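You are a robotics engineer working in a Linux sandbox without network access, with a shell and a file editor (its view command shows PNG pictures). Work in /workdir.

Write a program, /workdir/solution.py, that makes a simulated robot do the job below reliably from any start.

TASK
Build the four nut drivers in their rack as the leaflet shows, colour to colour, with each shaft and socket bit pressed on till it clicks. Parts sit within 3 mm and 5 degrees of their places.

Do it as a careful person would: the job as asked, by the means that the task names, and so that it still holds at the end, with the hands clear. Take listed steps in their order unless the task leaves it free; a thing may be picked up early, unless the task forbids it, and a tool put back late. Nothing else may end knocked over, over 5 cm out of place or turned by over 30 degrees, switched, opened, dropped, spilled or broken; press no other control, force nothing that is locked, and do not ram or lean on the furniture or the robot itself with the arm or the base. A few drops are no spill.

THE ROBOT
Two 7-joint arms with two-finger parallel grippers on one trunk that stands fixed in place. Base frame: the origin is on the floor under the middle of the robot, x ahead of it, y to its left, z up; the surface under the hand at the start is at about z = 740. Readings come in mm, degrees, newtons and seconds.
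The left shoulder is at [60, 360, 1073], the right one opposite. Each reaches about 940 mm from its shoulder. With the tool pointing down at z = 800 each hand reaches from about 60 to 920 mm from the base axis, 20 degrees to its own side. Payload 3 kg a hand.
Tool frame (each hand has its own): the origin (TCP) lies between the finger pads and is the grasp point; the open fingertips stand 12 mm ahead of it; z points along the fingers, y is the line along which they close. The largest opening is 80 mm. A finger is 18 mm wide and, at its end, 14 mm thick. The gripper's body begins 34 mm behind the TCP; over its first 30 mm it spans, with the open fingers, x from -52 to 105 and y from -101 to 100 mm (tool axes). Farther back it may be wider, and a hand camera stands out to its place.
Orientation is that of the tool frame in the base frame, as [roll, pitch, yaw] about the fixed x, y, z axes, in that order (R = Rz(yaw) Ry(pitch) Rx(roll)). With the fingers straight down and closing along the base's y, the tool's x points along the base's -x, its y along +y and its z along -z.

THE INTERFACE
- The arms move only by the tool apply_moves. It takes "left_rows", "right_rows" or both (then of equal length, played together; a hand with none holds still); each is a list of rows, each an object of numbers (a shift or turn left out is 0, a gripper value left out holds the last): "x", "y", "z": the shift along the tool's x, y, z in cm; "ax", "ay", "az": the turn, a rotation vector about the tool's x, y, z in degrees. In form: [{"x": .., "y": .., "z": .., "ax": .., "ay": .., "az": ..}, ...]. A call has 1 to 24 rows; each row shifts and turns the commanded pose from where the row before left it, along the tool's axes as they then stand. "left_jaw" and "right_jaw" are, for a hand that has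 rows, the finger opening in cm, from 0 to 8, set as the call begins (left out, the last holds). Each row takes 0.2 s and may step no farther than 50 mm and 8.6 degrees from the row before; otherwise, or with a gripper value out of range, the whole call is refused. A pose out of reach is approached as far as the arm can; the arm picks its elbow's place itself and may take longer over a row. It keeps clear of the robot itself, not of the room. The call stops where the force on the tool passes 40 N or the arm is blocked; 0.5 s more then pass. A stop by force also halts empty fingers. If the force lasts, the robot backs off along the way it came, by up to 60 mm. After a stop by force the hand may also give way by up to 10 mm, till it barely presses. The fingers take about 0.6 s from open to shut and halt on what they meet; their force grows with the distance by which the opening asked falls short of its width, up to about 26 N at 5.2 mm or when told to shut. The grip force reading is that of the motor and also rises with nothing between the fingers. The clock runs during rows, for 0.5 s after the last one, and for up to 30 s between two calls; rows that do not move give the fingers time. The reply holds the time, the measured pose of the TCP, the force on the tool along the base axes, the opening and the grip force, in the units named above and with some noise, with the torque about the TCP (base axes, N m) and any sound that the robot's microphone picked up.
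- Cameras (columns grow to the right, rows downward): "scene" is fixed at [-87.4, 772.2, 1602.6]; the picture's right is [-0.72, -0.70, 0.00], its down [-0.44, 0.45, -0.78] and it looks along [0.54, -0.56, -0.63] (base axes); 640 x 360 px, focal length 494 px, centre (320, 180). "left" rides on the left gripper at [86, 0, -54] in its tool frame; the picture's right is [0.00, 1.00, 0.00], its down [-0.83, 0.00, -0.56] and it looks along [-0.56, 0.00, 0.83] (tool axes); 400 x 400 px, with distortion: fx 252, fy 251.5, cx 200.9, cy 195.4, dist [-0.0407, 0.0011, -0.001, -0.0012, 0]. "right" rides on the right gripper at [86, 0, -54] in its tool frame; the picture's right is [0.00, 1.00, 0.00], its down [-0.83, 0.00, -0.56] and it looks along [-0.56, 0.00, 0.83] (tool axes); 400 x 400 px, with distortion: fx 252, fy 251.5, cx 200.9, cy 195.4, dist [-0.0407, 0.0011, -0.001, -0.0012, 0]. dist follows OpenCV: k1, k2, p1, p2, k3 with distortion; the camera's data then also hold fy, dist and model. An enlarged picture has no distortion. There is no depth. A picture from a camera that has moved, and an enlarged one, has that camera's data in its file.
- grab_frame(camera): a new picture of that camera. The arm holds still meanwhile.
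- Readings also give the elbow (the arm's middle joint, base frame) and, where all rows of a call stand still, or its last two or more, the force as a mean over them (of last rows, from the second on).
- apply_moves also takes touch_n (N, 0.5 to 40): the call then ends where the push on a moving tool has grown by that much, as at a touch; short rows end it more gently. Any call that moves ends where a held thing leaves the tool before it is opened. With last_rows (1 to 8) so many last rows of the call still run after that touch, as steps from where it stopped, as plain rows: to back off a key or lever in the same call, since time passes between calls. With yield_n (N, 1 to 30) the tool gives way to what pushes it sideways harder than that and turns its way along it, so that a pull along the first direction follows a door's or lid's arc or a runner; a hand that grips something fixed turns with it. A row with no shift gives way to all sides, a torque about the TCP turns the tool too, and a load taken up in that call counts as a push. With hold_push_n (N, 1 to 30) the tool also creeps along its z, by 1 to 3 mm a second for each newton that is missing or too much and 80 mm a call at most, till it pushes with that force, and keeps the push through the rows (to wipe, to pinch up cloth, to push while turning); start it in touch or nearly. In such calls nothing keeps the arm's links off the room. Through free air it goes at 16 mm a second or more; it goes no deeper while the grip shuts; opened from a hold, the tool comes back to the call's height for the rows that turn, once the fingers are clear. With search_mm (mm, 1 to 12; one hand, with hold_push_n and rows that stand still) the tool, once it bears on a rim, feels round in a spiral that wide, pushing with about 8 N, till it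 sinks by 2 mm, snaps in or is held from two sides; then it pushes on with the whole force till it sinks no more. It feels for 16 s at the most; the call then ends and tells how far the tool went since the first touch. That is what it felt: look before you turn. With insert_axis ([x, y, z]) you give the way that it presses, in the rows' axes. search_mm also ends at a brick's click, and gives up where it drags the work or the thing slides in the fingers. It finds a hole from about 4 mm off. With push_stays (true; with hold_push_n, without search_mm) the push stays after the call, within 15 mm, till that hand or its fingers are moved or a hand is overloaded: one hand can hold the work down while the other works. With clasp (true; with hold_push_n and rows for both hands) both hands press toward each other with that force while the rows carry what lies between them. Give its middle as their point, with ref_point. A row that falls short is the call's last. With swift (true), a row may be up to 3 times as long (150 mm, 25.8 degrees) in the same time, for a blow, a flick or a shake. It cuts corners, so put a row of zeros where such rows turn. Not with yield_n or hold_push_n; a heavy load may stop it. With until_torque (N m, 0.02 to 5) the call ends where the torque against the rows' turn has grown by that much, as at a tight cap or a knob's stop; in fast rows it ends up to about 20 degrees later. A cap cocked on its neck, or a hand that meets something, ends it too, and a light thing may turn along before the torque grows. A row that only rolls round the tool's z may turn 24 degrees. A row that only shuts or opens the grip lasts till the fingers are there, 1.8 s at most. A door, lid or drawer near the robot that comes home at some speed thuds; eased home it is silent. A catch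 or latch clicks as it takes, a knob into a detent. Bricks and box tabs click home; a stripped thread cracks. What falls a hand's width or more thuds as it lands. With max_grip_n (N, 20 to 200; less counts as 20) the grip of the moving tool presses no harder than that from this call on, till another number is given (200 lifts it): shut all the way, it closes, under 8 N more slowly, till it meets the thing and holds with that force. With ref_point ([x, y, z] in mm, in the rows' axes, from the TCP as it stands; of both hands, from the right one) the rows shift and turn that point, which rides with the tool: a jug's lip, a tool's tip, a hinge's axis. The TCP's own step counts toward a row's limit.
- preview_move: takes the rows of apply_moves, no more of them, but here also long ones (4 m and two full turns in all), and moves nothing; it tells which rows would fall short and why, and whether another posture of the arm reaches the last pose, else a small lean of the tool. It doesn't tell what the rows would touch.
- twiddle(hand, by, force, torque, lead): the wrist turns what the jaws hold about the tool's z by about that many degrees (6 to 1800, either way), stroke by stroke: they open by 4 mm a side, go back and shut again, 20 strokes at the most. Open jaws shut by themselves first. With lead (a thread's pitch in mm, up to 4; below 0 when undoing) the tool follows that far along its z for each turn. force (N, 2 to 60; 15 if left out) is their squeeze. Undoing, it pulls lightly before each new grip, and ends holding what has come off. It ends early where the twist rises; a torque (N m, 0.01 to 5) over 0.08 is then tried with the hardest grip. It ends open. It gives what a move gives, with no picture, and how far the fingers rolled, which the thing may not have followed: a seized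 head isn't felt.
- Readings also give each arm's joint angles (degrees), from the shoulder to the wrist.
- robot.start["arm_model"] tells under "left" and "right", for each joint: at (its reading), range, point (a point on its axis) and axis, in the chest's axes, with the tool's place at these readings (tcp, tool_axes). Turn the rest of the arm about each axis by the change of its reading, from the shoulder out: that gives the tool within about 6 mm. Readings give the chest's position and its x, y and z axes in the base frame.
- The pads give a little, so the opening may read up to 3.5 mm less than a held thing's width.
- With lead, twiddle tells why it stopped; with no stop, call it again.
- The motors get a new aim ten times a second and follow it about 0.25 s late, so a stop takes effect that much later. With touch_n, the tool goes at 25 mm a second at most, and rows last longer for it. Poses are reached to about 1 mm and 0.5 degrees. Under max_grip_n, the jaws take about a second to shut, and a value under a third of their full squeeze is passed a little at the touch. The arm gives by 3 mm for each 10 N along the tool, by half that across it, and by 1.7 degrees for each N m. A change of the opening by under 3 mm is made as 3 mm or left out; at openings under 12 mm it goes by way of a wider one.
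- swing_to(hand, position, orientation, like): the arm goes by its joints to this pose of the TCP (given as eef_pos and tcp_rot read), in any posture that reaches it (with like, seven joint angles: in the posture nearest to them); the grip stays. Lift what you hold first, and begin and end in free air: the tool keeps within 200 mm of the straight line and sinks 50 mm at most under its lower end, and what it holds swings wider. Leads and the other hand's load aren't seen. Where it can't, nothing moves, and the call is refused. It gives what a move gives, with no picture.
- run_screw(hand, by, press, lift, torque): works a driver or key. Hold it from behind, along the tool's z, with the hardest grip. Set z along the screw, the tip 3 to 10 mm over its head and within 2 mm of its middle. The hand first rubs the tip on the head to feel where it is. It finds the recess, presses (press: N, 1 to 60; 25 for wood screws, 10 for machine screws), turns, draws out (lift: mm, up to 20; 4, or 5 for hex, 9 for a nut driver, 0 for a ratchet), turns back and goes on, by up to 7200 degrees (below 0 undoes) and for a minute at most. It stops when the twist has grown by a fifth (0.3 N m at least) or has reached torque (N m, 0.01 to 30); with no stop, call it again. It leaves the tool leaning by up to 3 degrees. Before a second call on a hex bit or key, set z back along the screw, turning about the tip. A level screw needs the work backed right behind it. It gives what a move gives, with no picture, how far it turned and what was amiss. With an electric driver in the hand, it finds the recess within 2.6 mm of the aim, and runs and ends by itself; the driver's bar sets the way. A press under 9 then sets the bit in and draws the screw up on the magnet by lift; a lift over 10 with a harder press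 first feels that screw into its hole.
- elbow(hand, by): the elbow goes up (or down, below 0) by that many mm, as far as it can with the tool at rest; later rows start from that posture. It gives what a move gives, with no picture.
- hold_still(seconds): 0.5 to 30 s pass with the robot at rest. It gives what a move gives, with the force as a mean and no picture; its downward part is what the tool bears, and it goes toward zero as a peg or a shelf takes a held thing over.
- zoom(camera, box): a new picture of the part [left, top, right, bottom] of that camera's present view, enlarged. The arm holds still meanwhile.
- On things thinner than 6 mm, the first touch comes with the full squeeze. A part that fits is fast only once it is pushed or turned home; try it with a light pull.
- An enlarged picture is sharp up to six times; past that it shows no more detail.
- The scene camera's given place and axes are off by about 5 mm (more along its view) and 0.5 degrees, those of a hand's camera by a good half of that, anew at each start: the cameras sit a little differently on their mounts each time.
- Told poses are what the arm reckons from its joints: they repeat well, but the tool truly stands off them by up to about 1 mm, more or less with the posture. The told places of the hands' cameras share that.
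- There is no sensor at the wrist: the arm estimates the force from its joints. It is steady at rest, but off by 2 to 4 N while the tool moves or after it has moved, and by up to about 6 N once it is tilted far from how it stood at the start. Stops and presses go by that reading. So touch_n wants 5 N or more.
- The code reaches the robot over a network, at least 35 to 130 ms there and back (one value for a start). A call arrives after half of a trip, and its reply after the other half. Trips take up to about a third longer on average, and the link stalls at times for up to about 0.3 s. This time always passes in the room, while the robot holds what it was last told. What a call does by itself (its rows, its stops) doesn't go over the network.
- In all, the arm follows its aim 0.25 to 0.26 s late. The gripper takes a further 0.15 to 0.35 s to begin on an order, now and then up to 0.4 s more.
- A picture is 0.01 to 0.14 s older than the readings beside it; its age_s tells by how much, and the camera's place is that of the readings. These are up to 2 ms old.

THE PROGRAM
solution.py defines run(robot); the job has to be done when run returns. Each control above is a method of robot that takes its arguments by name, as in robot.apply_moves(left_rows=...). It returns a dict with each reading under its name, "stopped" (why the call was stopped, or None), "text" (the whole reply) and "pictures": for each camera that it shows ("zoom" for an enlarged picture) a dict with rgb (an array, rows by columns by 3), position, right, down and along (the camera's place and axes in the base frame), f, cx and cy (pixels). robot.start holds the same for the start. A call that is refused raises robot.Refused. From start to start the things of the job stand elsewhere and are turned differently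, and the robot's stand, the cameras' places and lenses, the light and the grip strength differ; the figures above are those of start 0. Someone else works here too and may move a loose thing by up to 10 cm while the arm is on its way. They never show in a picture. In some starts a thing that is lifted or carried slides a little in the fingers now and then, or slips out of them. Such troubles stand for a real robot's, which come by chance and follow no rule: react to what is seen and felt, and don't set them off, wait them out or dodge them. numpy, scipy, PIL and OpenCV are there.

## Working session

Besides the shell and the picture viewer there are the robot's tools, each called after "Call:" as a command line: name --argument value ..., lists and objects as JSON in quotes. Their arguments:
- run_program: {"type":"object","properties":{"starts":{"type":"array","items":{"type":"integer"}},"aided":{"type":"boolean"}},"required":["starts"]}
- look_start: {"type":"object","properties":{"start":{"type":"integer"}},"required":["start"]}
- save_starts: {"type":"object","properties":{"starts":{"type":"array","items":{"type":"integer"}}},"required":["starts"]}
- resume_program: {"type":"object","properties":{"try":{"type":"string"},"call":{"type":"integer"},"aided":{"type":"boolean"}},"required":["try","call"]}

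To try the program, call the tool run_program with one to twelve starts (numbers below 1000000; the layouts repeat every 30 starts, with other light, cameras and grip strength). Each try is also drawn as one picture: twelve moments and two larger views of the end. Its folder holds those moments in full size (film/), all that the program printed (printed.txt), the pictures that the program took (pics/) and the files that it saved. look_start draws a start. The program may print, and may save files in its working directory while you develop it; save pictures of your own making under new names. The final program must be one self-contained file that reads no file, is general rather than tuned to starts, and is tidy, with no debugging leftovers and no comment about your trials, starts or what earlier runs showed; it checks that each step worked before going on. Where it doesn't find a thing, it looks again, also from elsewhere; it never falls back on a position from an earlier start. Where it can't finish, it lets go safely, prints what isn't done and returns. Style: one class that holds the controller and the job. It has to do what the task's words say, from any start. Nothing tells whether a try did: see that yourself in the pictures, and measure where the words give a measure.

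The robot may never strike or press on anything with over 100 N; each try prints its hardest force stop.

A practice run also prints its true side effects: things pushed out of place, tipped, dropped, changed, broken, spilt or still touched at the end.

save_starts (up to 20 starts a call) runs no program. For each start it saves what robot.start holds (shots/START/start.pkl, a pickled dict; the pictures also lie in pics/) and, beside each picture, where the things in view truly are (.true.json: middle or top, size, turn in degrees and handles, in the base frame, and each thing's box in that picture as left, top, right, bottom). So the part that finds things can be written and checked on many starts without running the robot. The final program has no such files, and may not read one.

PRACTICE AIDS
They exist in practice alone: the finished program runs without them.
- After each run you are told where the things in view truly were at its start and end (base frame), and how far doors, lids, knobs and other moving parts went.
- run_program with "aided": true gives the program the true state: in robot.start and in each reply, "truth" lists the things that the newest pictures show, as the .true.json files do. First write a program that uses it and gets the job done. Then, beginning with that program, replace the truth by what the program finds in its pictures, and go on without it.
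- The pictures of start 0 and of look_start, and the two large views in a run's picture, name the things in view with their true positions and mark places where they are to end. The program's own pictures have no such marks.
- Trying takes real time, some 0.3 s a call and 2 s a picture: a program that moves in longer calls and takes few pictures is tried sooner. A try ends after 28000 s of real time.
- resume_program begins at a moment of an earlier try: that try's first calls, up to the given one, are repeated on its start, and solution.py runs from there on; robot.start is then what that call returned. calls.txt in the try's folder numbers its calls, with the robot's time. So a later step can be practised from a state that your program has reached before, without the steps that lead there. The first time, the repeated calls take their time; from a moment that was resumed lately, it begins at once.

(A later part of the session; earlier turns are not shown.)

Call:
run_program --starts '[240,241,242,243,244,245,246,247,248,249,250,251]'

```text
start 240: the program ran to its end; ended at 835 s after 591 calls; force stops 0; side effects: none; picture: runs/041_start240/film.png
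truly, at the start (base frame, mm): red driver handle middle [630.0, -245.0, 762.0], turned -90.0 degrees; yellow driver handle middle [630.0, 240.0, 762.0], turned -90.0 degrees; green driver handle middle [630.0, -180.0, 762.0], turned -90.0 degrees; blue driver handle middle [630.0, 305.0, 762.0], turned -90.0 degrees; red driver shaft middle [520.0, 190.0, 800.0], turned -90.0 degrees; red socket bit middle [504.0, -227.0, 755.0], turned 94.0 degrees; yellow driver shaft middle [520.0, 90.0, 800.0], turned -90.0 degrees; yellow socket bit middle [592.0, -312.0, 747.0], turned 107.0 degrees; green driver shaft middle [520.0, 240.0, 800.0], turned -90.0 degrees; green socket bit middle [695.0, -311.0, 748.0], turned 158.0 degrees; blue driver shaft middle [520.0, 140.0, 800.0], turned -90.0 degrees; blue socket bit middle [505.0, 42.0, 758.0], turned -104.0 degrees; driver board middle [600.0, 30.0, 762.0], turned -90.0 degrees; driver rack middle [645.0, 30.0, 772.0], turned -90.0 degrees; nut driver leaflet middle [902.0, 92.0, 873.0], turned -93.0 degrees
truly, at the end (base frame, mm): red driver handle middle [646.0, 126.0, 808.0], turned 155.0 degrees; yellow driver handle middle [645.0, 63.0, 808.0], turned -113.0 degrees; green driver handle middle [646.0, -1.0, 808.0], turned -39.0 degrees; blue driver handle middle [645.0, -66.0, 808.0], turned 59.0 degrees; red driver shaft middle [646.0, 126.0, 870.0], turned -57.0 degrees; red socket bit middle [646.0, 126.0, 923.0], turned -56.0 degrees; yellow driver shaft middle [645.0, 63.0, 870.0], turned -44.0 degrees; yellow socket bit middle [645.0, 63.0, 923.0], turned 142.0 degrees; green driver shaft middle [646.0, -1.0, 870.0], turned -64.0 degrees; green socket bit middle [646.0, -1.0, 923.0], turned -57.0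 degrees; blue driver shaft middle [645.0, -66.0, 870.0], turned -136.0 degrees; blue socket bit middle [645.0, -66.0, 923.0], turned -51.0 degrees
All four nut drivers are built in their rack.

start 241: the program ran to its end; ended at 1052 s after 708 calls; force stops 0; side effects: none; picture: runs/041_start241/film.png
truly, at the start (base frame, mm): red driver handle middle [630.0, -245.0, 762.0], turned -90.0 degrees; yellow driver handle middle [630.0, 240.0, 762.0], turned -90.0 degrees; green driver handle middle [630.0, -180.0, 762.0], turned -90.0 degrees; blue driver handle middle [630.0, 305.0, 762.0], turned -90.0 degrees; red driver shaft middle [520.0, 190.0, 800.0], turned -90.0 degrees; red socket bit middle [556.0, 118.0, 755.0], turned -76.0 degrees; yellow driver shaft middle [520.0, 90.0, 800.0], turned -90.0 degrees; yellow socket bit middle [567.0, -50.0, 756.0], turned 138.0 degrees; green driver shaft middle [520.0, 240.0, 800.0], turned -90.0 degrees; green socket bit middle [466.0, 243.0, 748.0], turned 105.0 degrees; blue driver shaft middle [520.0, 140.0, 800.0], turned -90.0 degrees; blue socket bit middle [705.0, -175.0, 758.0], turned -51.0 degrees; driver rack middle [645.0, 30.0, 772.0], turned -90.0 degrees; driver board middle [600.0, 30.0, 762.0], turned -90.0 degrees; nut driver leaflet middle [884.0, 83.0, 873.0], turned -95.0 degrees
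truly, at the end (base frame, mm): red driver handle middle [645.0, 126.0, 808.0], turned 174.0 degrees; yellow driver handle middle [646.0, 62.0, 808.0], turned 81.0 degrees; green driver handle middle [646.0, -2.0, 808.0], turned 1.0 degrees; blue driver handle middle [646.0, -66.0, 808.0], turned -110.0 degrees; red driver shaft middle [645.0, 126.0, 870.0], turned -17.0 degrees; red socket bit middle [645.0, 126.0, 923.0], turned -102.0 degrees; yellow driver shaft middle [646.0, 62.0, 870.0], turned -31.0 degrees; yellow socket bit middle [646.0, 62.0, 923.0], turned -33.0 degrees; green driver shaft middle [646.0, -2.0, 870.0], turned 26.0 degrees; green socket bit middle [646.0, -2.0, 923.0], turned -55.0 degrees; blue driver shaft middle [646.0, -66.0, 870.0], turned -117.0 degrees; blue socket bit middle [646.0, -66.0, 923.0], turned -110.0 degrees
All four nut drivers are built in their rack.

start 242: the program ran to its end; ended at 1145 s after 721 calls; force stops 0; side effects: none; picture: runs/041_start242/film.png
truly, at the start (base frame, mm): red driver handle middle [480.0, -245.0, 762.0], turned -90.0 degrees; yellow driver handle middle [480.0, 240.0, 762.0], turned -90.0 degrees; green driver handle middle [480.0, -180.0, 762.0], turned -90.0 degrees; blue driver handle middle [480.0, 305.0, 762.0], turned -90.0 degrees; red driver shaft middle [370.0, 190.0, 800.0], turned -90.0 degrees; red socket bit middle [445.0, 201.0, 755.0], turned -30.0 degrees; yellow driver shaft middle [370.0, 90.0, 800.0], turned -90.0 degrees; yellow socket bit middle [560.0, 32.0, 756.0], turned 116.0 degrees; green driver shaft middle [370.0, 240.0, 800.0], turned -90.0 degrees; green socket bit middle [300.0, 163.0, 748.0], turned -59.0 degrees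; blue driver shaft middle [370.0, 140.0, 800.0], turned -90.0 degrees; blue socket bit middle [411.0, 189.0, 758.0], turned 30.0 degrees; driver rack middle [495.0, 30.0, 772.0], turned -90.0 degrees; driver board middle [450.0, 30.0, 762.0], turned -90.0 degrees; nut driver leaflet middle [753.0, 94.0, 873.0], turned -77.0 degrees
truly, at the end (base frame, mm): red driver handle middle [496.0, 125.0, 808.0], turned -74.0 degrees; yellow driver handle middle [495.0, 62.0, 808.0], turned -121.0 degrees; green driver handle middle [495.0, -2.0, 808.0], turned 140.0 degrees; blue driver handle middle [495.0, -66.0, 808.0], turned -119.0 degrees; red driver shaft middle [496.0, 125.0, 870.0], turned -103.0 degrees; red socket bit middle [496.0, 125.0, 923.0], turned 175.0 degrees; yellow driver shaft middle [495.0, 62.0, 870.0], turned 75.0 degrees; yellow socket bit middle [495.0, 62.0, 923.0], turned -8.0 degrees; green driver shaft middle [495.0, -2.0, 870.0], turned -103.0 degrees; green socket bit middle [495.0, -2.0, 923.0], turned 174.0 degrees; blue driver shaft middle [495.0, -66.0, 870.0], turned -90.0 degrees; blue socket bit middle [495.0, -66.0, 923.0], turned 83.0 degrees; new gear middle [590.0, -700.0, 767.0], turned -90.0 degrees
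Setback with the red handle: it slipped out of the fingers.
All four nut drivers are built in their rack.

start 243: the program ran to its end; ended at 976 s after 618 calls; force stops 0; side effects: none; picture: runs/041_start243/film.png
truly, at the start (base frame, mm): red driver handle middle [530.0, -345.0, 762.0], turned -90.0 degrees; yellow driver handle middle [530.0, 140.0, 762.0], turned -90.0 degrees; green driver handle middle [530.0, -280.0, 762.0], turned -90.0 degrees; blue driver handle middle [530.0, 205.0, 762.0], turned -90.0 degrees; red driver shaft middle [420.0, 90.0, 800.0], turned -90.0 degrees; red socket bit middle [343.0, -7.0, 746.0], turned -158.0 degrees; yellow driver shaft middle [420.0, -10.0, 800.0], turned -90.0 degrees; yellow socket bit middle [398.0, -309.0, 756.0], turned 23.0 degrees; green driver shaft middle [420.0, 140.0, 800.0], turned -90.0 degrees; green socket bit middle [470.0, -131.0, 757.0], turned -23.0 degrees; blue driver shaft middle [420.0, 40.0, 800.0], turned -90.0 degrees; blue socket bit middle [363.0, -135.0, 749.0], turned 106.0 degrees; driver rack middle [545.0, -70.0, 772.0], turned -90.0 degrees; driver board middle [500.0, -70.0, 762.0], turned -90.0 degrees; nut driver leaflet middle [746.0, -61.0, 873.0], turned -87.0 degrees; yellow t-shirt middle [773.0, -520.0, 772.0], its own corners (two of the hem, then the upper outer ends) [[694.0, -525.0, 741.0], [766.0, -516.0, 741.0], [822.0, -619.0, 741.0], [719.0, -444.0, 741.0]], the middle of its top edge [857.0, -543.0, 745.0], 20% lying open
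truly, at the end (base frame, mm): red driver handle middle [545.0, 26.0, 808.0], turned 153.0 degrees; yellow driver handle middle [546.0, -38.0, 808.0], turned -113.0 degrees; green driver handle middle [546.0, -101.0, 808.0], turned 161.0 degrees; blue driver handle middle [545.0, -166.0, 808.0], turned 62.0 degrees; red driver shaft middle [545.0, 26.0, 870.0], turned -61.0 degrees; red socket bit middle [545.0, 26.0, 923.0], turned -53.0 degrees; yellow driver shaft middle [546.0, -38.0, 870.0], turned -149.0 degrees; yellow socket bit middle [546.0, -38.0, 923.0], turned 128.0 degrees; green driver shaft middle [546.0, -101.0, 870.0], turned 104.0 degrees; green socket bit middle [546.0, -102.0, 923.0], turned -160.0 degrees; blue driver shaft middle [545.0, -166.0, 870.0], turned -134.0 degrees; blue socket bit middle [545.0, -166.0, 923.0], turned 54.0 degrees
All four nut drivers are built in their rack.

start 244: the program ran to its end; ended at 984 s after 652 calls; force stops 0; side effects: none; picture: runs/041_start244/film.png
truly, at the start (base frame, mm): red driver handle middle [480.0, -245.0, 762.0], turned -90.0 degrees; yellow driver handle middle [480.0, 240.0, 762.0], turned -90.0 degrees; green driver handle middle [480.0, -180.0, 762.0], turned -90.0 degrees; blue driver handle middle [480.0, 305.0, 762.0], turned -90.0 degrees; red driver shaft middle [370.0, 190.0, 800.0], turned -90.0 degrees; red socket bit middle [540.0, 198.0, 755.0], turned 5.0 degrees; yellow driver shaft middle [370.0, 90.0, 800.0], turned -90.0 degrees; yellow socket bit middle [347.0, -249.0, 756.0], turned 13.0 degrees; green driver shaft middle [370.0, 240.0, 800.0], turned -90.0 degrees; green socket bit middle [373.0, -212.0, 757.0], turned 68.0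 degrees; blue driver shaft middle [370.0, 140.0, 800.0], turned -90.0 degrees; blue socket bit middle [373.0, 54.0, 758.0], turned 168.0 degrees; nut driver leaflet middle [758.0, 90.0, 873.0], turned -75.0 degrees; driver rack middle [495.0, 30.0, 772.0], turned -90.0 degrees; yellow t-shirt middle [723.0, -420.0, 772.0], its own corners (two of the hem, then the upper outer ends) [[644.0, -425.0, 741.0], [716.0, -416.0, 741.0], [772.0, -519.0, 741.0], [668.0, -344.0, 741.0]], the middle of its top edge [807.0, -443.0, 745.0], 20% lying open; driver board middle [450.0, 30.0, 762.0], turned -90.0 degrees
truly, at the end (base frame, mm): red driver handle middle [495.0, 125.0, 808.0], turned 166.0 degrees; yellow driver handle middle [495.0, 62.0, 808.0], turned 60.0 degrees; green driver handle middle [496.0, -2.0, 808.0], turned 145.0 degrees; blue driver handle middle [495.0, -65.0, 808.0], turned 60.0 degrees; red driver shaft middle [495.0, 125.0, 870.0], turned -113.0 degrees; red socket bit middle [495.0, 125.0, 923.0], turned 150.0 degrees; yellow driver shaft middle [495.0, 62.0, 870.0], turned 76.0 degrees; yellow socket bit middle [495.0, 62.0, 923.0], turned 171.0 degrees; green driver shaft middle [496.0, -2.0, 870.0], turned -151.0 degrees; green socket bit middle [496.0, -2.0, 923.0], turned -142.0 degrees; blue driver shaft middle [495.0, -65.0, 870.0], turned -45.0 degrees; blue socket bit middle [495.0, -65.0, 923.0], turned 51.0 degrees; new gear middle [590.0, -700.0, 767.0], turned -90.0 degrees
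All four nut drivers are built in their rack.

start 245: the program ran to its end; ended at 1502 s after 947 calls; force stops 0; side effects: none; picture: runs/041_start245/film.png
truly, at the start (base frame, mm): red driver handle middle [580.0, -395.0, 762.0], turned -90.0 degrees; yellow driver handle middle [580.0, 90.0, 762.0], turned -90.0 degrees; green driver handle middle [580.0, -330.0, 762.0], turned -90.0 degrees; blue driver handle middle [580.0, 155.0, 762.0], turned -90.0 degrees; red driver shaft middle [470.0, 40.0, 800.0], turned -90.0 degrees; red socket bit middle [394.0, -172.0, 746.0], turned -147.0 degrees; yellow driver shaft middle [470.0, -60.0, 800.0], turned -90.0 degrees; yellow socket bit middle [495.0, -447.0, 751.0], turned -90.0 degrees; green driver shaft middle [470.0, 90.0, 800.0], turned -90.0 degrees; green socket bit middle [436.0, -194.0, 757.0], turned 92.0 degrees; blue driver shaft middle [470.0, -10.0, 800.0], turned -90.0 degrees; blue socket bit middle [447.0, -350.0, 758.0], turned 23.0 degrees; driver rack middle [595.0, -120.0, 772.0], turned -90.0 degrees; driver board middle [550.0, -120.0, 762.0], turned -90.0 degrees; yellow t-shirt middle [823.0, -570.0, 772.0], its own corners (two of the hem, then the upper outer ends) [[744.0, -575.0, 741.0], [816.0, -566.0, 741.0], [872.0, -669.0, 741.0], [769.0, -493.0, 741.0]], the middle of its top edge [907.0, -593.0, 745.0], 20% lying open
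truly, at the end (base frame, mm): red driver handle middle [596.0, -25.0, 808.0], turned -44.0 degrees; yellow driver handle middle [595.0, -87.0, 808.0], turned -120.0 degrees; green driver handle middle [595.0, -153.0, 808.0], turned -28.0 degrees; blue driver handle middle [596.0, -216.0, 808.0], turned -120.0 degrees; red driver shaft middle [596.0, -25.0, 870.0], turned -96.0 degrees; red socket bit middle [596.0, -25.0, 923.0], turned -175.0 degrees; yellow driver shaft middle [595.0, -87.0, 870.0], turned -128.0 degrees; yellow socket bit middle [595.0, -88.0, 923.0], turned -124.0 degrees; green driver shaft middle [595.0, -153.0, 870.0], turned -26.0 degrees; green socket bit middle [595.0, -153.0, 923.0], turned -21.0 degrees; blue driver shaft middle [596.0, -216.0, 870.0], turned -45.0 degrees; blue socket bit middle [596.0, -216.0, 923.0], turned -137.0 degrees
Setback with the red handle: it does not show between the fingers.
Setback with the yellow shaft: it slipped out of the fingers.
Setback with the yellow shaft: it slipped out of the fingers.
Setback with the yellow shaft: it slipped out of the fingers.
Setback with the red shaft: it slipped out of the fingers.
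Setback with the red shaft: it slipped out of the fingers.
All four nut drivers are built in their rack.

start 246: the program ran to its end; ended at 971 s after 650 calls; force stops 0; side effects: none; picture: runs/041_start246/film.png
truly, at the start (base frame, mm): red driver handle middle [530.0, -295.0, 762.0], turned -90.0 degrees; yellow driver handle middle [530.0, 190.0, 762.0], turned -90.0 degrees; green driver handle middle [530.0, -230.0, 762.0], turned -90.0 degrees; blue driver handle middle [530.0, 255.0, 762.0], turned -90.0 degrees; red driver shaft middle [420.0, 140.0, 800.0], turned -90.0 degrees; red socket bit middle [618.0, 96.0, 755.0], turned -74.0 degrees; yellow driver shaft middle [420.0, 40.0, 800.0], turned -90.0 degrees; yellow socket bit middle [555.0, -347.0, 751.0], turned -88.0 degrees; green driver shaft middle [420.0, 190.0, 800.0], turned -90.0 degrees; green socket bit middle [365.0, 117.0, 748.0], turned 159.0 degrees; blue driver shaft middle [420.0, 90.0, 800.0], turned -90.0 degrees; blue socket bit middle [453.0, -99.0, 758.0], turned -104.0 degrees; driver rack middle [545.0, -20.0, 772.0], turned -90.0 degrees; driver board middle [500.0, -20.0, 762.0], turned -90.0 degrees; nut driver leaflet middle [811.0, -21.0, 873.0], turned -92.0 degrees
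truly, at the end (base frame, mm): red driver handle middle [546.0, 76.0, 808.0], turned -10.0 degrees; yellow driver handle middle [546.0, 12.0, 808.0], turned 65.0 degrees; green driver handle middle [545.0, -52.0, 808.0], turned -38.0 degrees; blue driver handle middle [545.0, -116.0, 808.0], turned -120.0 degrees; red driver shaft middle [546.0, 76.0, 870.0], turned 114.0 degrees; red socket bit middle [546.0, 76.0, 923.0], turned 34.0 degrees; yellow driver shaft middle [546.0, 12.0, 870.0], turned -60.0 degrees; yellow socket bit middle [546.0, 12.0, 923.0], turned -53.0 degrees; green driver shaft middle [545.0, -52.0, 870.0], turned 78.0 degrees; green socket bit middle [545.0, -52.0, 923.0], turned -94.0 degrees; blue driver shaft middle [545.0, -116.0, 870.0], turned -131.0 degrees; blue socket bit middle [546.0, -116.0, 923.0], turned -123.0 degrees; new gear middle [640.0, -750.0, 767.0], turned -90.0 degrees
Setback with the red bit: it slipped out of the fingers.
All four nut drivers are built in their rack.

start 247: the program ran to its end; ended at 1077 s after 704 calls; force stops 0; side effects: none; picture: runs/041_start247/film.png
truly, at the start (base frame, mm): red driver handle middle [530.0, -245.0, 762.0], turned -90.0 degrees; yellow driver handle middle [530.0, 240.0, 762.0], turned -90.0 degrees; green driver handle middle [530.0, -180.0, 762.0], turned -90.0 degrees; blue driver handle middle [530.0, 305.0, 762.0], turned -90.0 degrees; red driver shaft middle [420.0, 190.0, 800.0], turned -90.0 degrees; red socket bit middle [390.0, -136.0, 755.0], turned -4.0 degrees; yellow driver shaft middle [420.0, 90.0, 800.0], turned -90.0 degrees; yellow socket bit middle [335.0, 114.0, 747.0], turned 144.0 degrees; green driver shaft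 middle [420.0, 240.0, 800.0], turned -90.0 degrees; green socket bit middle [685.0, -246.0, 748.0], turned -8.0 degrees; blue driver shaft middle [420.0, 140.0, 800.0], turned -90.0 degrees; blue socket bit middle [539.0, -304.0, 749.0], turned -53.0 degrees; driver rack middle [545.0, 30.0, 772.0], turned -90.0 degrees; driver board middle [500.0, 30.0, 762.0], turned -90.0 degrees; nut driver leaflet middle [795.0, 164.0, 873.0], turned -72.0 degrees; yellow t-shirt middle [773.0, -420.0, 772.0], its own corners (two of the hem, then the upper outer ends) [[694.0, -425.0, 741.0], [766.0, -416.0, 741.0], [822.0, -519.0, 741.0], [718.0, -344.0, 741.0]], the middle of its top edge [857.0, -443.0, 745.0], 20% lying open
truly, at the end (base frame, mm): red driver handle middle [545.0, 126.0, 808.0], turned -29.0 degrees; yellow driver handle middle [546.0, 62.0, 808.0], turned -119.0 degrees; green driver handle middle [546.0, -2.0, 808.0], turned 141.0 degrees; blue driver handle middle [546.0, -66.0, 808.0], turned -81.0 degrees; red driver shaft middle [545.0, 126.0, 870.0], turned 75.0 degrees; red socket bit middle [545.0, 126.0, 923.0], turned -98.0 degrees; yellow driver shaft middle [546.0, 62.0, 870.0], turned -74.0 degrees; yellow socket bit middle [546.0, 62.0, 923.0], turned -170.0 degrees; green driver shaft middle [546.0, -2.0, 870.0], turned -102.0 degrees; green socket bit middle [546.0, -2.0, 923.0], turned 175.0 degrees; blue driver shaft middle [546.0, -66.0, 870.0], turned 62.0 degrees; blue socket bit middle [546.0, -66.0, 923.0], turned -120.0 degrees; new gear middle [640.0, -700.0, 767.0], turned -90.0 degrees
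Setback with the red bit: the fingers met something.
Setback with the red bit: the fingers met something.
Setback with the red bit: the fingers met something.
All four nut drivers are built in their rack.

start 248: the program ran to its end; ended at 932 s after 620 calls; force stops 0; side effects: none; picture: runs/041_start248/film.png
truly, at the start (base frame, mm): red driver handle middle [480.0, -345.0, 762.0], turned -90.0 degrees; yellow driver handle middle [480.0, 140.0, 762.0], turned -90.0 degrees; green driver handle middle [480.0, -280.0, 762.0], turned -90.0 degrees; blue driver handle middle [480.0, 205.0, 762.0], turned -90.0 degrees; red driver shaft middle [370.0, 90.0, 800.0], turned -90.0 degrees; red socket bit middle [417.0, -96.0, 755.0], turned -71.0 degrees; yellow driver shaft middle [370.0, -10.0, 800.0], turned -90.0 degrees; yellow socket bit middle [557.0, -297.0, 756.0], turned -155.0 degrees; green driver shaft middle [370.0, 140.0, 800.0], turned -90.0 degrees; green socket bit middle [376.0, -201.0, 757.0], turned -24.0 degrees; blue driver shaft middle [370.0, 40.0, 800.0], turned -90.0 degrees; blue socket bit middle [275.0, -202.0, 749.0], turned -30.0 degrees; nut driver leaflet middle [696.0, 26.0, 873.0], turned -91.0 degrees; driver rack middle [495.0, -70.0, 772.0], turned -90.0 degrees; yellow t-shirt middle [723.0, -520.0, 772.0], its own corners (two of the hem, then the upper outer ends) [[644.0, -525.0, 741.0], [716.0, -516.0, 741.0], [772.0, -619.0, 741.0], [669.0, -444.0, 741.0]], the middle of its top edge [807.0, -543.0, 745.0], 20% lying open; driver board middle [450.0, -70.0, 762.0], turned -90.0 degrees
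truly, at the end (base frame, mm): red driver handle middle [495.0, 26.0, 808.0], turned -30.0 degrees; yellow driver handle middle [496.0, -38.0, 808.0], turned 76.0 degrees; green driver handle middle [496.0, -102.0, 808.0], turned -34.0 degrees; blue driver handle middle [496.0, -166.0, 808.0], turned -120.0 degrees; red driver shaft middle [495.0, 26.0, 870.0], turned 75.0 degrees; red socket bit middle [495.0, 26.0, 923.0], turned -12.0 degrees; yellow driver shaft middle [496.0, -38.0, 870.0], turned -122.0 degrees; green driver shaft middle [496.0, -102.0, 870.0], turned 94.0 degrees; green socket bit middle [496.0, -102.0, 923.0], turned -3.0 degrees; blue driver shaft middle [496.0, -166.0, 870.0], turned -135.0 degrees; blue socket bit middle [496.0, -166.0, 923.0], turned 138.0 degrees; new gear middle [590.0, -800.0, 767.0], turned -90.0 degrees; yellow t-shirt middle [723.0, -520.0, 772.0], its own corners (two of the hem, then the upper outer ends) [[644.0, -525.0, 741.0], [716.0, -516.0, 741.0], [772.0, -619.0, 741.0], [669.0, -444.0, 741.0]], the middle of its top edge [807.0, -543.0, 745.0], 20% lying open
All four nut drivers are built in their rack.

start 249: the program ran to its end; ended at 1016 s after 670 calls; force stops 0; side effects: none; picture: runs/041_start249/film.png
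truly, at the start (base frame, mm): red driver handle middle [630.0, -395.0, 762.0], turned -90.0 degrees; yellow driver handle middle [630.0, 90.0, 762.0], turned -90.0 degrees; green driver handle middle [630.0, -330.0, 762.0], turned -90.0 degrees; blue driver handle middle [630.0, 155.0, 762.0], turned -90.0 degrees; red driver shaft middle [520.0, 40.0, 800.0], turned -90.0 degrees; red socket bit middle [581.0, -232.0, 755.0], turned -136.0 degrees; yellow driver shaft middle [520.0, -60.0, 800.0], turned -90.0 degrees; yellow socket bit middle [711.0, -386.0, 756.0], turned 127.0 degrees; green driver shaft middle [520.0, 90.0, 800.0], turned -90.0 degrees; green socket bit middle [452.0, -2.0, 748.0], turned 137.0 degrees; blue driver shaft middle [520.0, -10.0, 800.0], turned -90.0 degrees; blue socket bit middle [775.0, -408.0, 749.0], turned -163.0 degrees; driver rack middle [645.0, -120.0, 772.0], turned -90.0 degrees; driver board middle [600.0, -120.0, 762.0], turned -90.0 degrees
truly, at the end (base frame, mm): red driver handle middle [645.0, -23.0, 808.0], turned 157.0 degrees; yellow driver handle middle [645.0, -88.0, 808.0], turned 79.0 degrees; blue driver handle middle [646.0, -216.0, 808.0], turned -116.0 degrees; red driver shaft middle [645.0, -23.0, 870.0], turned -60.0 degrees; yellow driver shaft middle [645.0, -88.0, 870.0], turned -123.0 degrees; green driver shaft middle [644.0, -153.0, 870.0], turned -71.0 degrees; green socket bit middle [644.0, -153.0, 923.0], turned 112.0 degrees; blue driver shaft middle [646.0, -216.0, 870.0], turned -37.0 degrees; blue socket bit middle [646.0, -216.0, 923.0], turned 150.0 degrees
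Setback with the green handle: it slipped out of the fingers.
Setback with the red bit: it slipped out of the fingers.
All four nut drivers are built in their rack.

start 250: the program ran to its end; ended at 921 s after 625 calls; force stops 0; side effects: none; picture: runs/041_start250/film.png
truly, at the start (base frame, mm): red driver handle middle [580.0, -295.0, 762.0], turned -90.0 degrees; yellow driver handle middle [580.0, 190.0, 762.0], turned -90.0 degrees; green driver handle middle [580.0, -230.0, 762.0], turned -90.0 degrees; blue driver handle middle [580.0, 255.0, 762.0], turned -90.0 degrees; red driver shaft middle [470.0, 140.0, 800.0], turned -90.0 degrees; red socket bit middle [419.0, -34.0, 751.0], turned 179.0 degrees; yellow driver shaft middle [470.0, 40.0, 800.0], turned -90.0 degrees; yellow socket bit middle [659.0, -160.0, 756.0], turned 14.0 degrees; green driver shaft middle [470.0, 190.0, 800.0], turned -90.0 degrees; green socket bit middle [489.0, -219.0, 757.0], turned 88.0 degrees; blue driver shaft middle [470.0, 90.0, 800.0], turned -90.0 degrees; blue socket bit middle [468.0, -252.0, 758.0], turned 32.0 degrees; nut driver leaflet middle [842.0, 76.0, 873.0], turned -79.0 degrees; driver rack middle [595.0, -20.0, 772.0], turned -90.0 degrees; driver board middle [550.0, -20.0, 762.0], turned -90.0 degrees
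truly, at the end (base frame, mm): red driver handle middle [595.0, 77.0, 808.0], turned -28.0 degrees; yellow driver handle middle [595.0, 13.0, 808.0], turned 65.0 degrees; green driver handle middle [596.0, -51.0, 808.0], turned 142.0 degrees; blue driver handle middle [596.0, -116.0, 808.0], turned 80.0 degrees; red driver shaft middle [595.0, 77.0, 870.0], turned -72.0 degrees; red socket bit middle [595.0, 77.0, 923.0], turned -63.0 degrees; yellow driver shaft middle [595.0, 13.0, 870.0], turned -61.0 degrees; yellow socket bit middle [595.0, 12.0, 923.0], turned -54.0 degrees; green driver shaft middle [596.0, -51.0, 870.0], turned -62.0 degrees; green socket bit middle [596.0, -51.0, 923.0], turned 124.0 degrees; blue driver shaft middle [596.0, -116.0, 870.0], turned -76.0 degrees; blue socket bit middle [596.0, -116.0, 923.0], turned -75.0 degrees
All four nut drivers are built in their rack.

start 251: the program ran to its end; ended at 1099 s after 715 calls; force stops 0; side effects: none; picture: runs/041_start251/film.png
truly, at the start (base frame, mm): red driver handle middle [480.0, -345.0, 762.0], turned -90.0 degrees; yellow driver handle middle [480.0, 140.0, 762.0], turned -90.0 degrees; green driver handle middle [480.0, -280.0, 762.0], turned -90.0 degrees; blue driver handle middle [480.0, 205.0, 762.0], turned -90.0 degrees; red driver shaft middle [370.0, 90.0, 800.0], turned -90.0 degrees; red socket bit middle [567.0, -120.0, 755.0], turned 33.0 degrees; yellow driver shaft middle [370.0, -10.0, 800.0], turned -90.0 degrees; yellow socket bit middle [340.0, 38.0, 756.0], turned -154.0 degrees; green driver shaft middle [370.0, 140.0, 800.0], turned -90.0 degrees; green socket bit middle [362.0, -74.0, 757.0], turned -25.0 degrees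; blue driver shaft middle [370.0, 40.0, 800.0], turned -90.0 degrees; blue socket bit middle [404.0, 88.0, 758.0], turned 6.0 degrees; nut driver leaflet middle [726.0, 35.0, 873.0], turned -96.0 degrees; driver rack middle [495.0, -70.0, 772.0], turned -90.0 degrees; driver board middle [450.0, -70.0, 762.0], turned -90.0 degrees; yellow t-shirt middle [723.0, -520.0, 772.0], its own corners (two of the hem, then the upper outer ends) [[644.0, -525.0, 741.0], [716.0, -516.0, 741.0], [772.0, -619.0, 741.0], [669.0, -444.0, 741.0]], the middle of its top edge [807.0, -543.0, 745.0], 20% lying open
truly, at the end (base frame, mm): red driver handle middle [495.0, 26.0, 808.0], turned 170.0 degrees; yellow driver handle middle [495.0, -38.0, 808.0], turned -108.0 degrees; green driver handle middle [495.0, -101.0, 808.0], turned 148.0 degrees; blue driver handle middle [495.0, -167.0, 808.0], turned -101.0 degrees; red driver shaft middle [495.0, 26.0, 870.0], turned 118.0 degrees; red socket bit middle [495.0, 26.0, 923.0], turned -61.0 degrees; yellow driver shaft middle [495.0, -38.0, 870.0], turned -123.0 degrees; yellow socket bit middle [495.0, -39.0, 923.0], turned -27.0 degrees; green driver shaft middle [495.0, -101.0, 870.0], turned 91.0 degrees; green socket bit middle [495.0, -101.0, 923.0], turned 10.0 degrees; blue driver shaft middle [495.0, -166.0, 870.0], turned -87.0 degrees; blue socket bit middle [495.0, -167.0, 923.0], turned 176.0 degrees; new gear middle [590.0, -800.0, 767.0], turned -90.0 degrees; yellow t-shirt middle [723.0, -520.0, 772.0], its own corners (two of the hem, then the upper outer ends) [[644.0, -525.0, 741.0], [716.0, -516.0, 741.0], [772.0, -619.0, 741.0], [669.0, -444.0, 741.0]], the middle of its top edge [807.0, -543.0, 745.0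], 20% lying open
Setback with the red handle: it is not where it was.
All four nut drivers are built in their rack.
```

```bash
cd /workdir && cmp solution.py old/final_041.py && echo "solution.py = final_041" && cat endv.py && ls runs/041_start248/film runs/041_start249/film && python endv.py 41.248 41.249
```

```text
solution.py = final_041
import sys,glob,cv2,numpy as np
rows=[]
for key in sys.argv[1:]:
    r,s=key.split('.'); fs=sorted(glob.glob('runs/%03d_start%s/pics/*.png'%(int(r),s)),key=lambda f:int(f.split('/')[-1].split('_')[0]))
    z=[f for f in fs if 'zoom' in f][-13:]
    ims=[cv2.resize(cv2.imread(f),(320,320)) for f in [z[0]]+z[-4:]]
    cv2.putText(ims[0],key,(4,20),0,.7,(255,255,255),2); rows.append(np.hstack(ims))
cv2.imwrite('/tmp/m.png',np.vstack(rows))
runs/041_start248/film:
00_0s.png
01_40s.png
02_67s.png
03_117s.png
04_172s.png
05_247s.png
06_308s.png
07_424s.png
08_581s.png
09_754s.png
10_839s.png
11_932s.png

runs/041_start249/film:
00_0s.png
01_47s.png
02_71s.png
03_126s.png
04_179s.png
05_255s.png
06_317s.png
07_440s.png
08_604s.png
09_788s.png
10_875s.png
11_1016s.png
```

View /tmp/m.png

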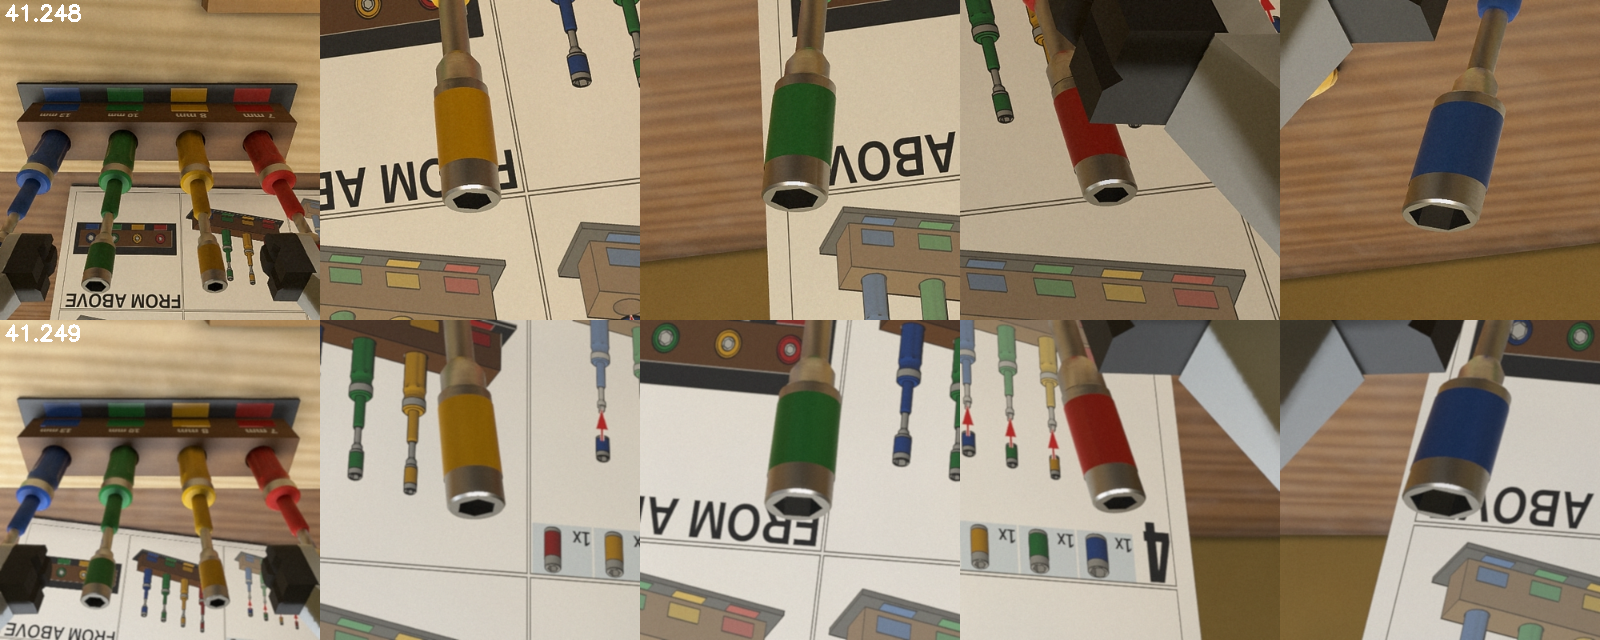

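```bash
cd /workdir && python -m py_compile solution.py && echo compiles; grep -n "^import\|^from" solution.py; echo "--- leftovers:"; grep -n -i "open(\|pickle\|truth\|self\.log\|self\.say\|imread\|imwrite\|trial [0-9]\|TODO\|debug" solution.py; echo "--- prints:"; grep -n "print(" solution.py; echo "--- classes:"; grep -n "^class \|^def run" solution.py; cmp solution.py runs/041_start240/solution.py && echo "same file as tried"; echo "--- setbacks:"; cat runs/041_start*/printed.txt | sed 's/.*: //' | sort | uniq -c
```

```text
compiles
6:import itertools
7:from types import SimpleNamespace
9:import cv2
10:import numpy as np
11:from scipy.optimize import least_squares
12:from scipy.spatial.transform import Rotation
--- leftovers:
--- prints:
1851:            print(f'Setback{"".join(about)}: {why}.')
1929:        print(f'Not in place: {missing}.' if missing else 'All four nut drivers are built in their rack.')
--- classes:
658:class Setback(Exception):
662:class Builder:
1932:def run(robot):
same file as tried
--- setbacks:
     12 All four nut drivers are built in their rack.
      1 it does not show between the fingers.
      1 it is not where it was.
      9 it slipped out of the fingers.
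      3 the fingers met something.
```

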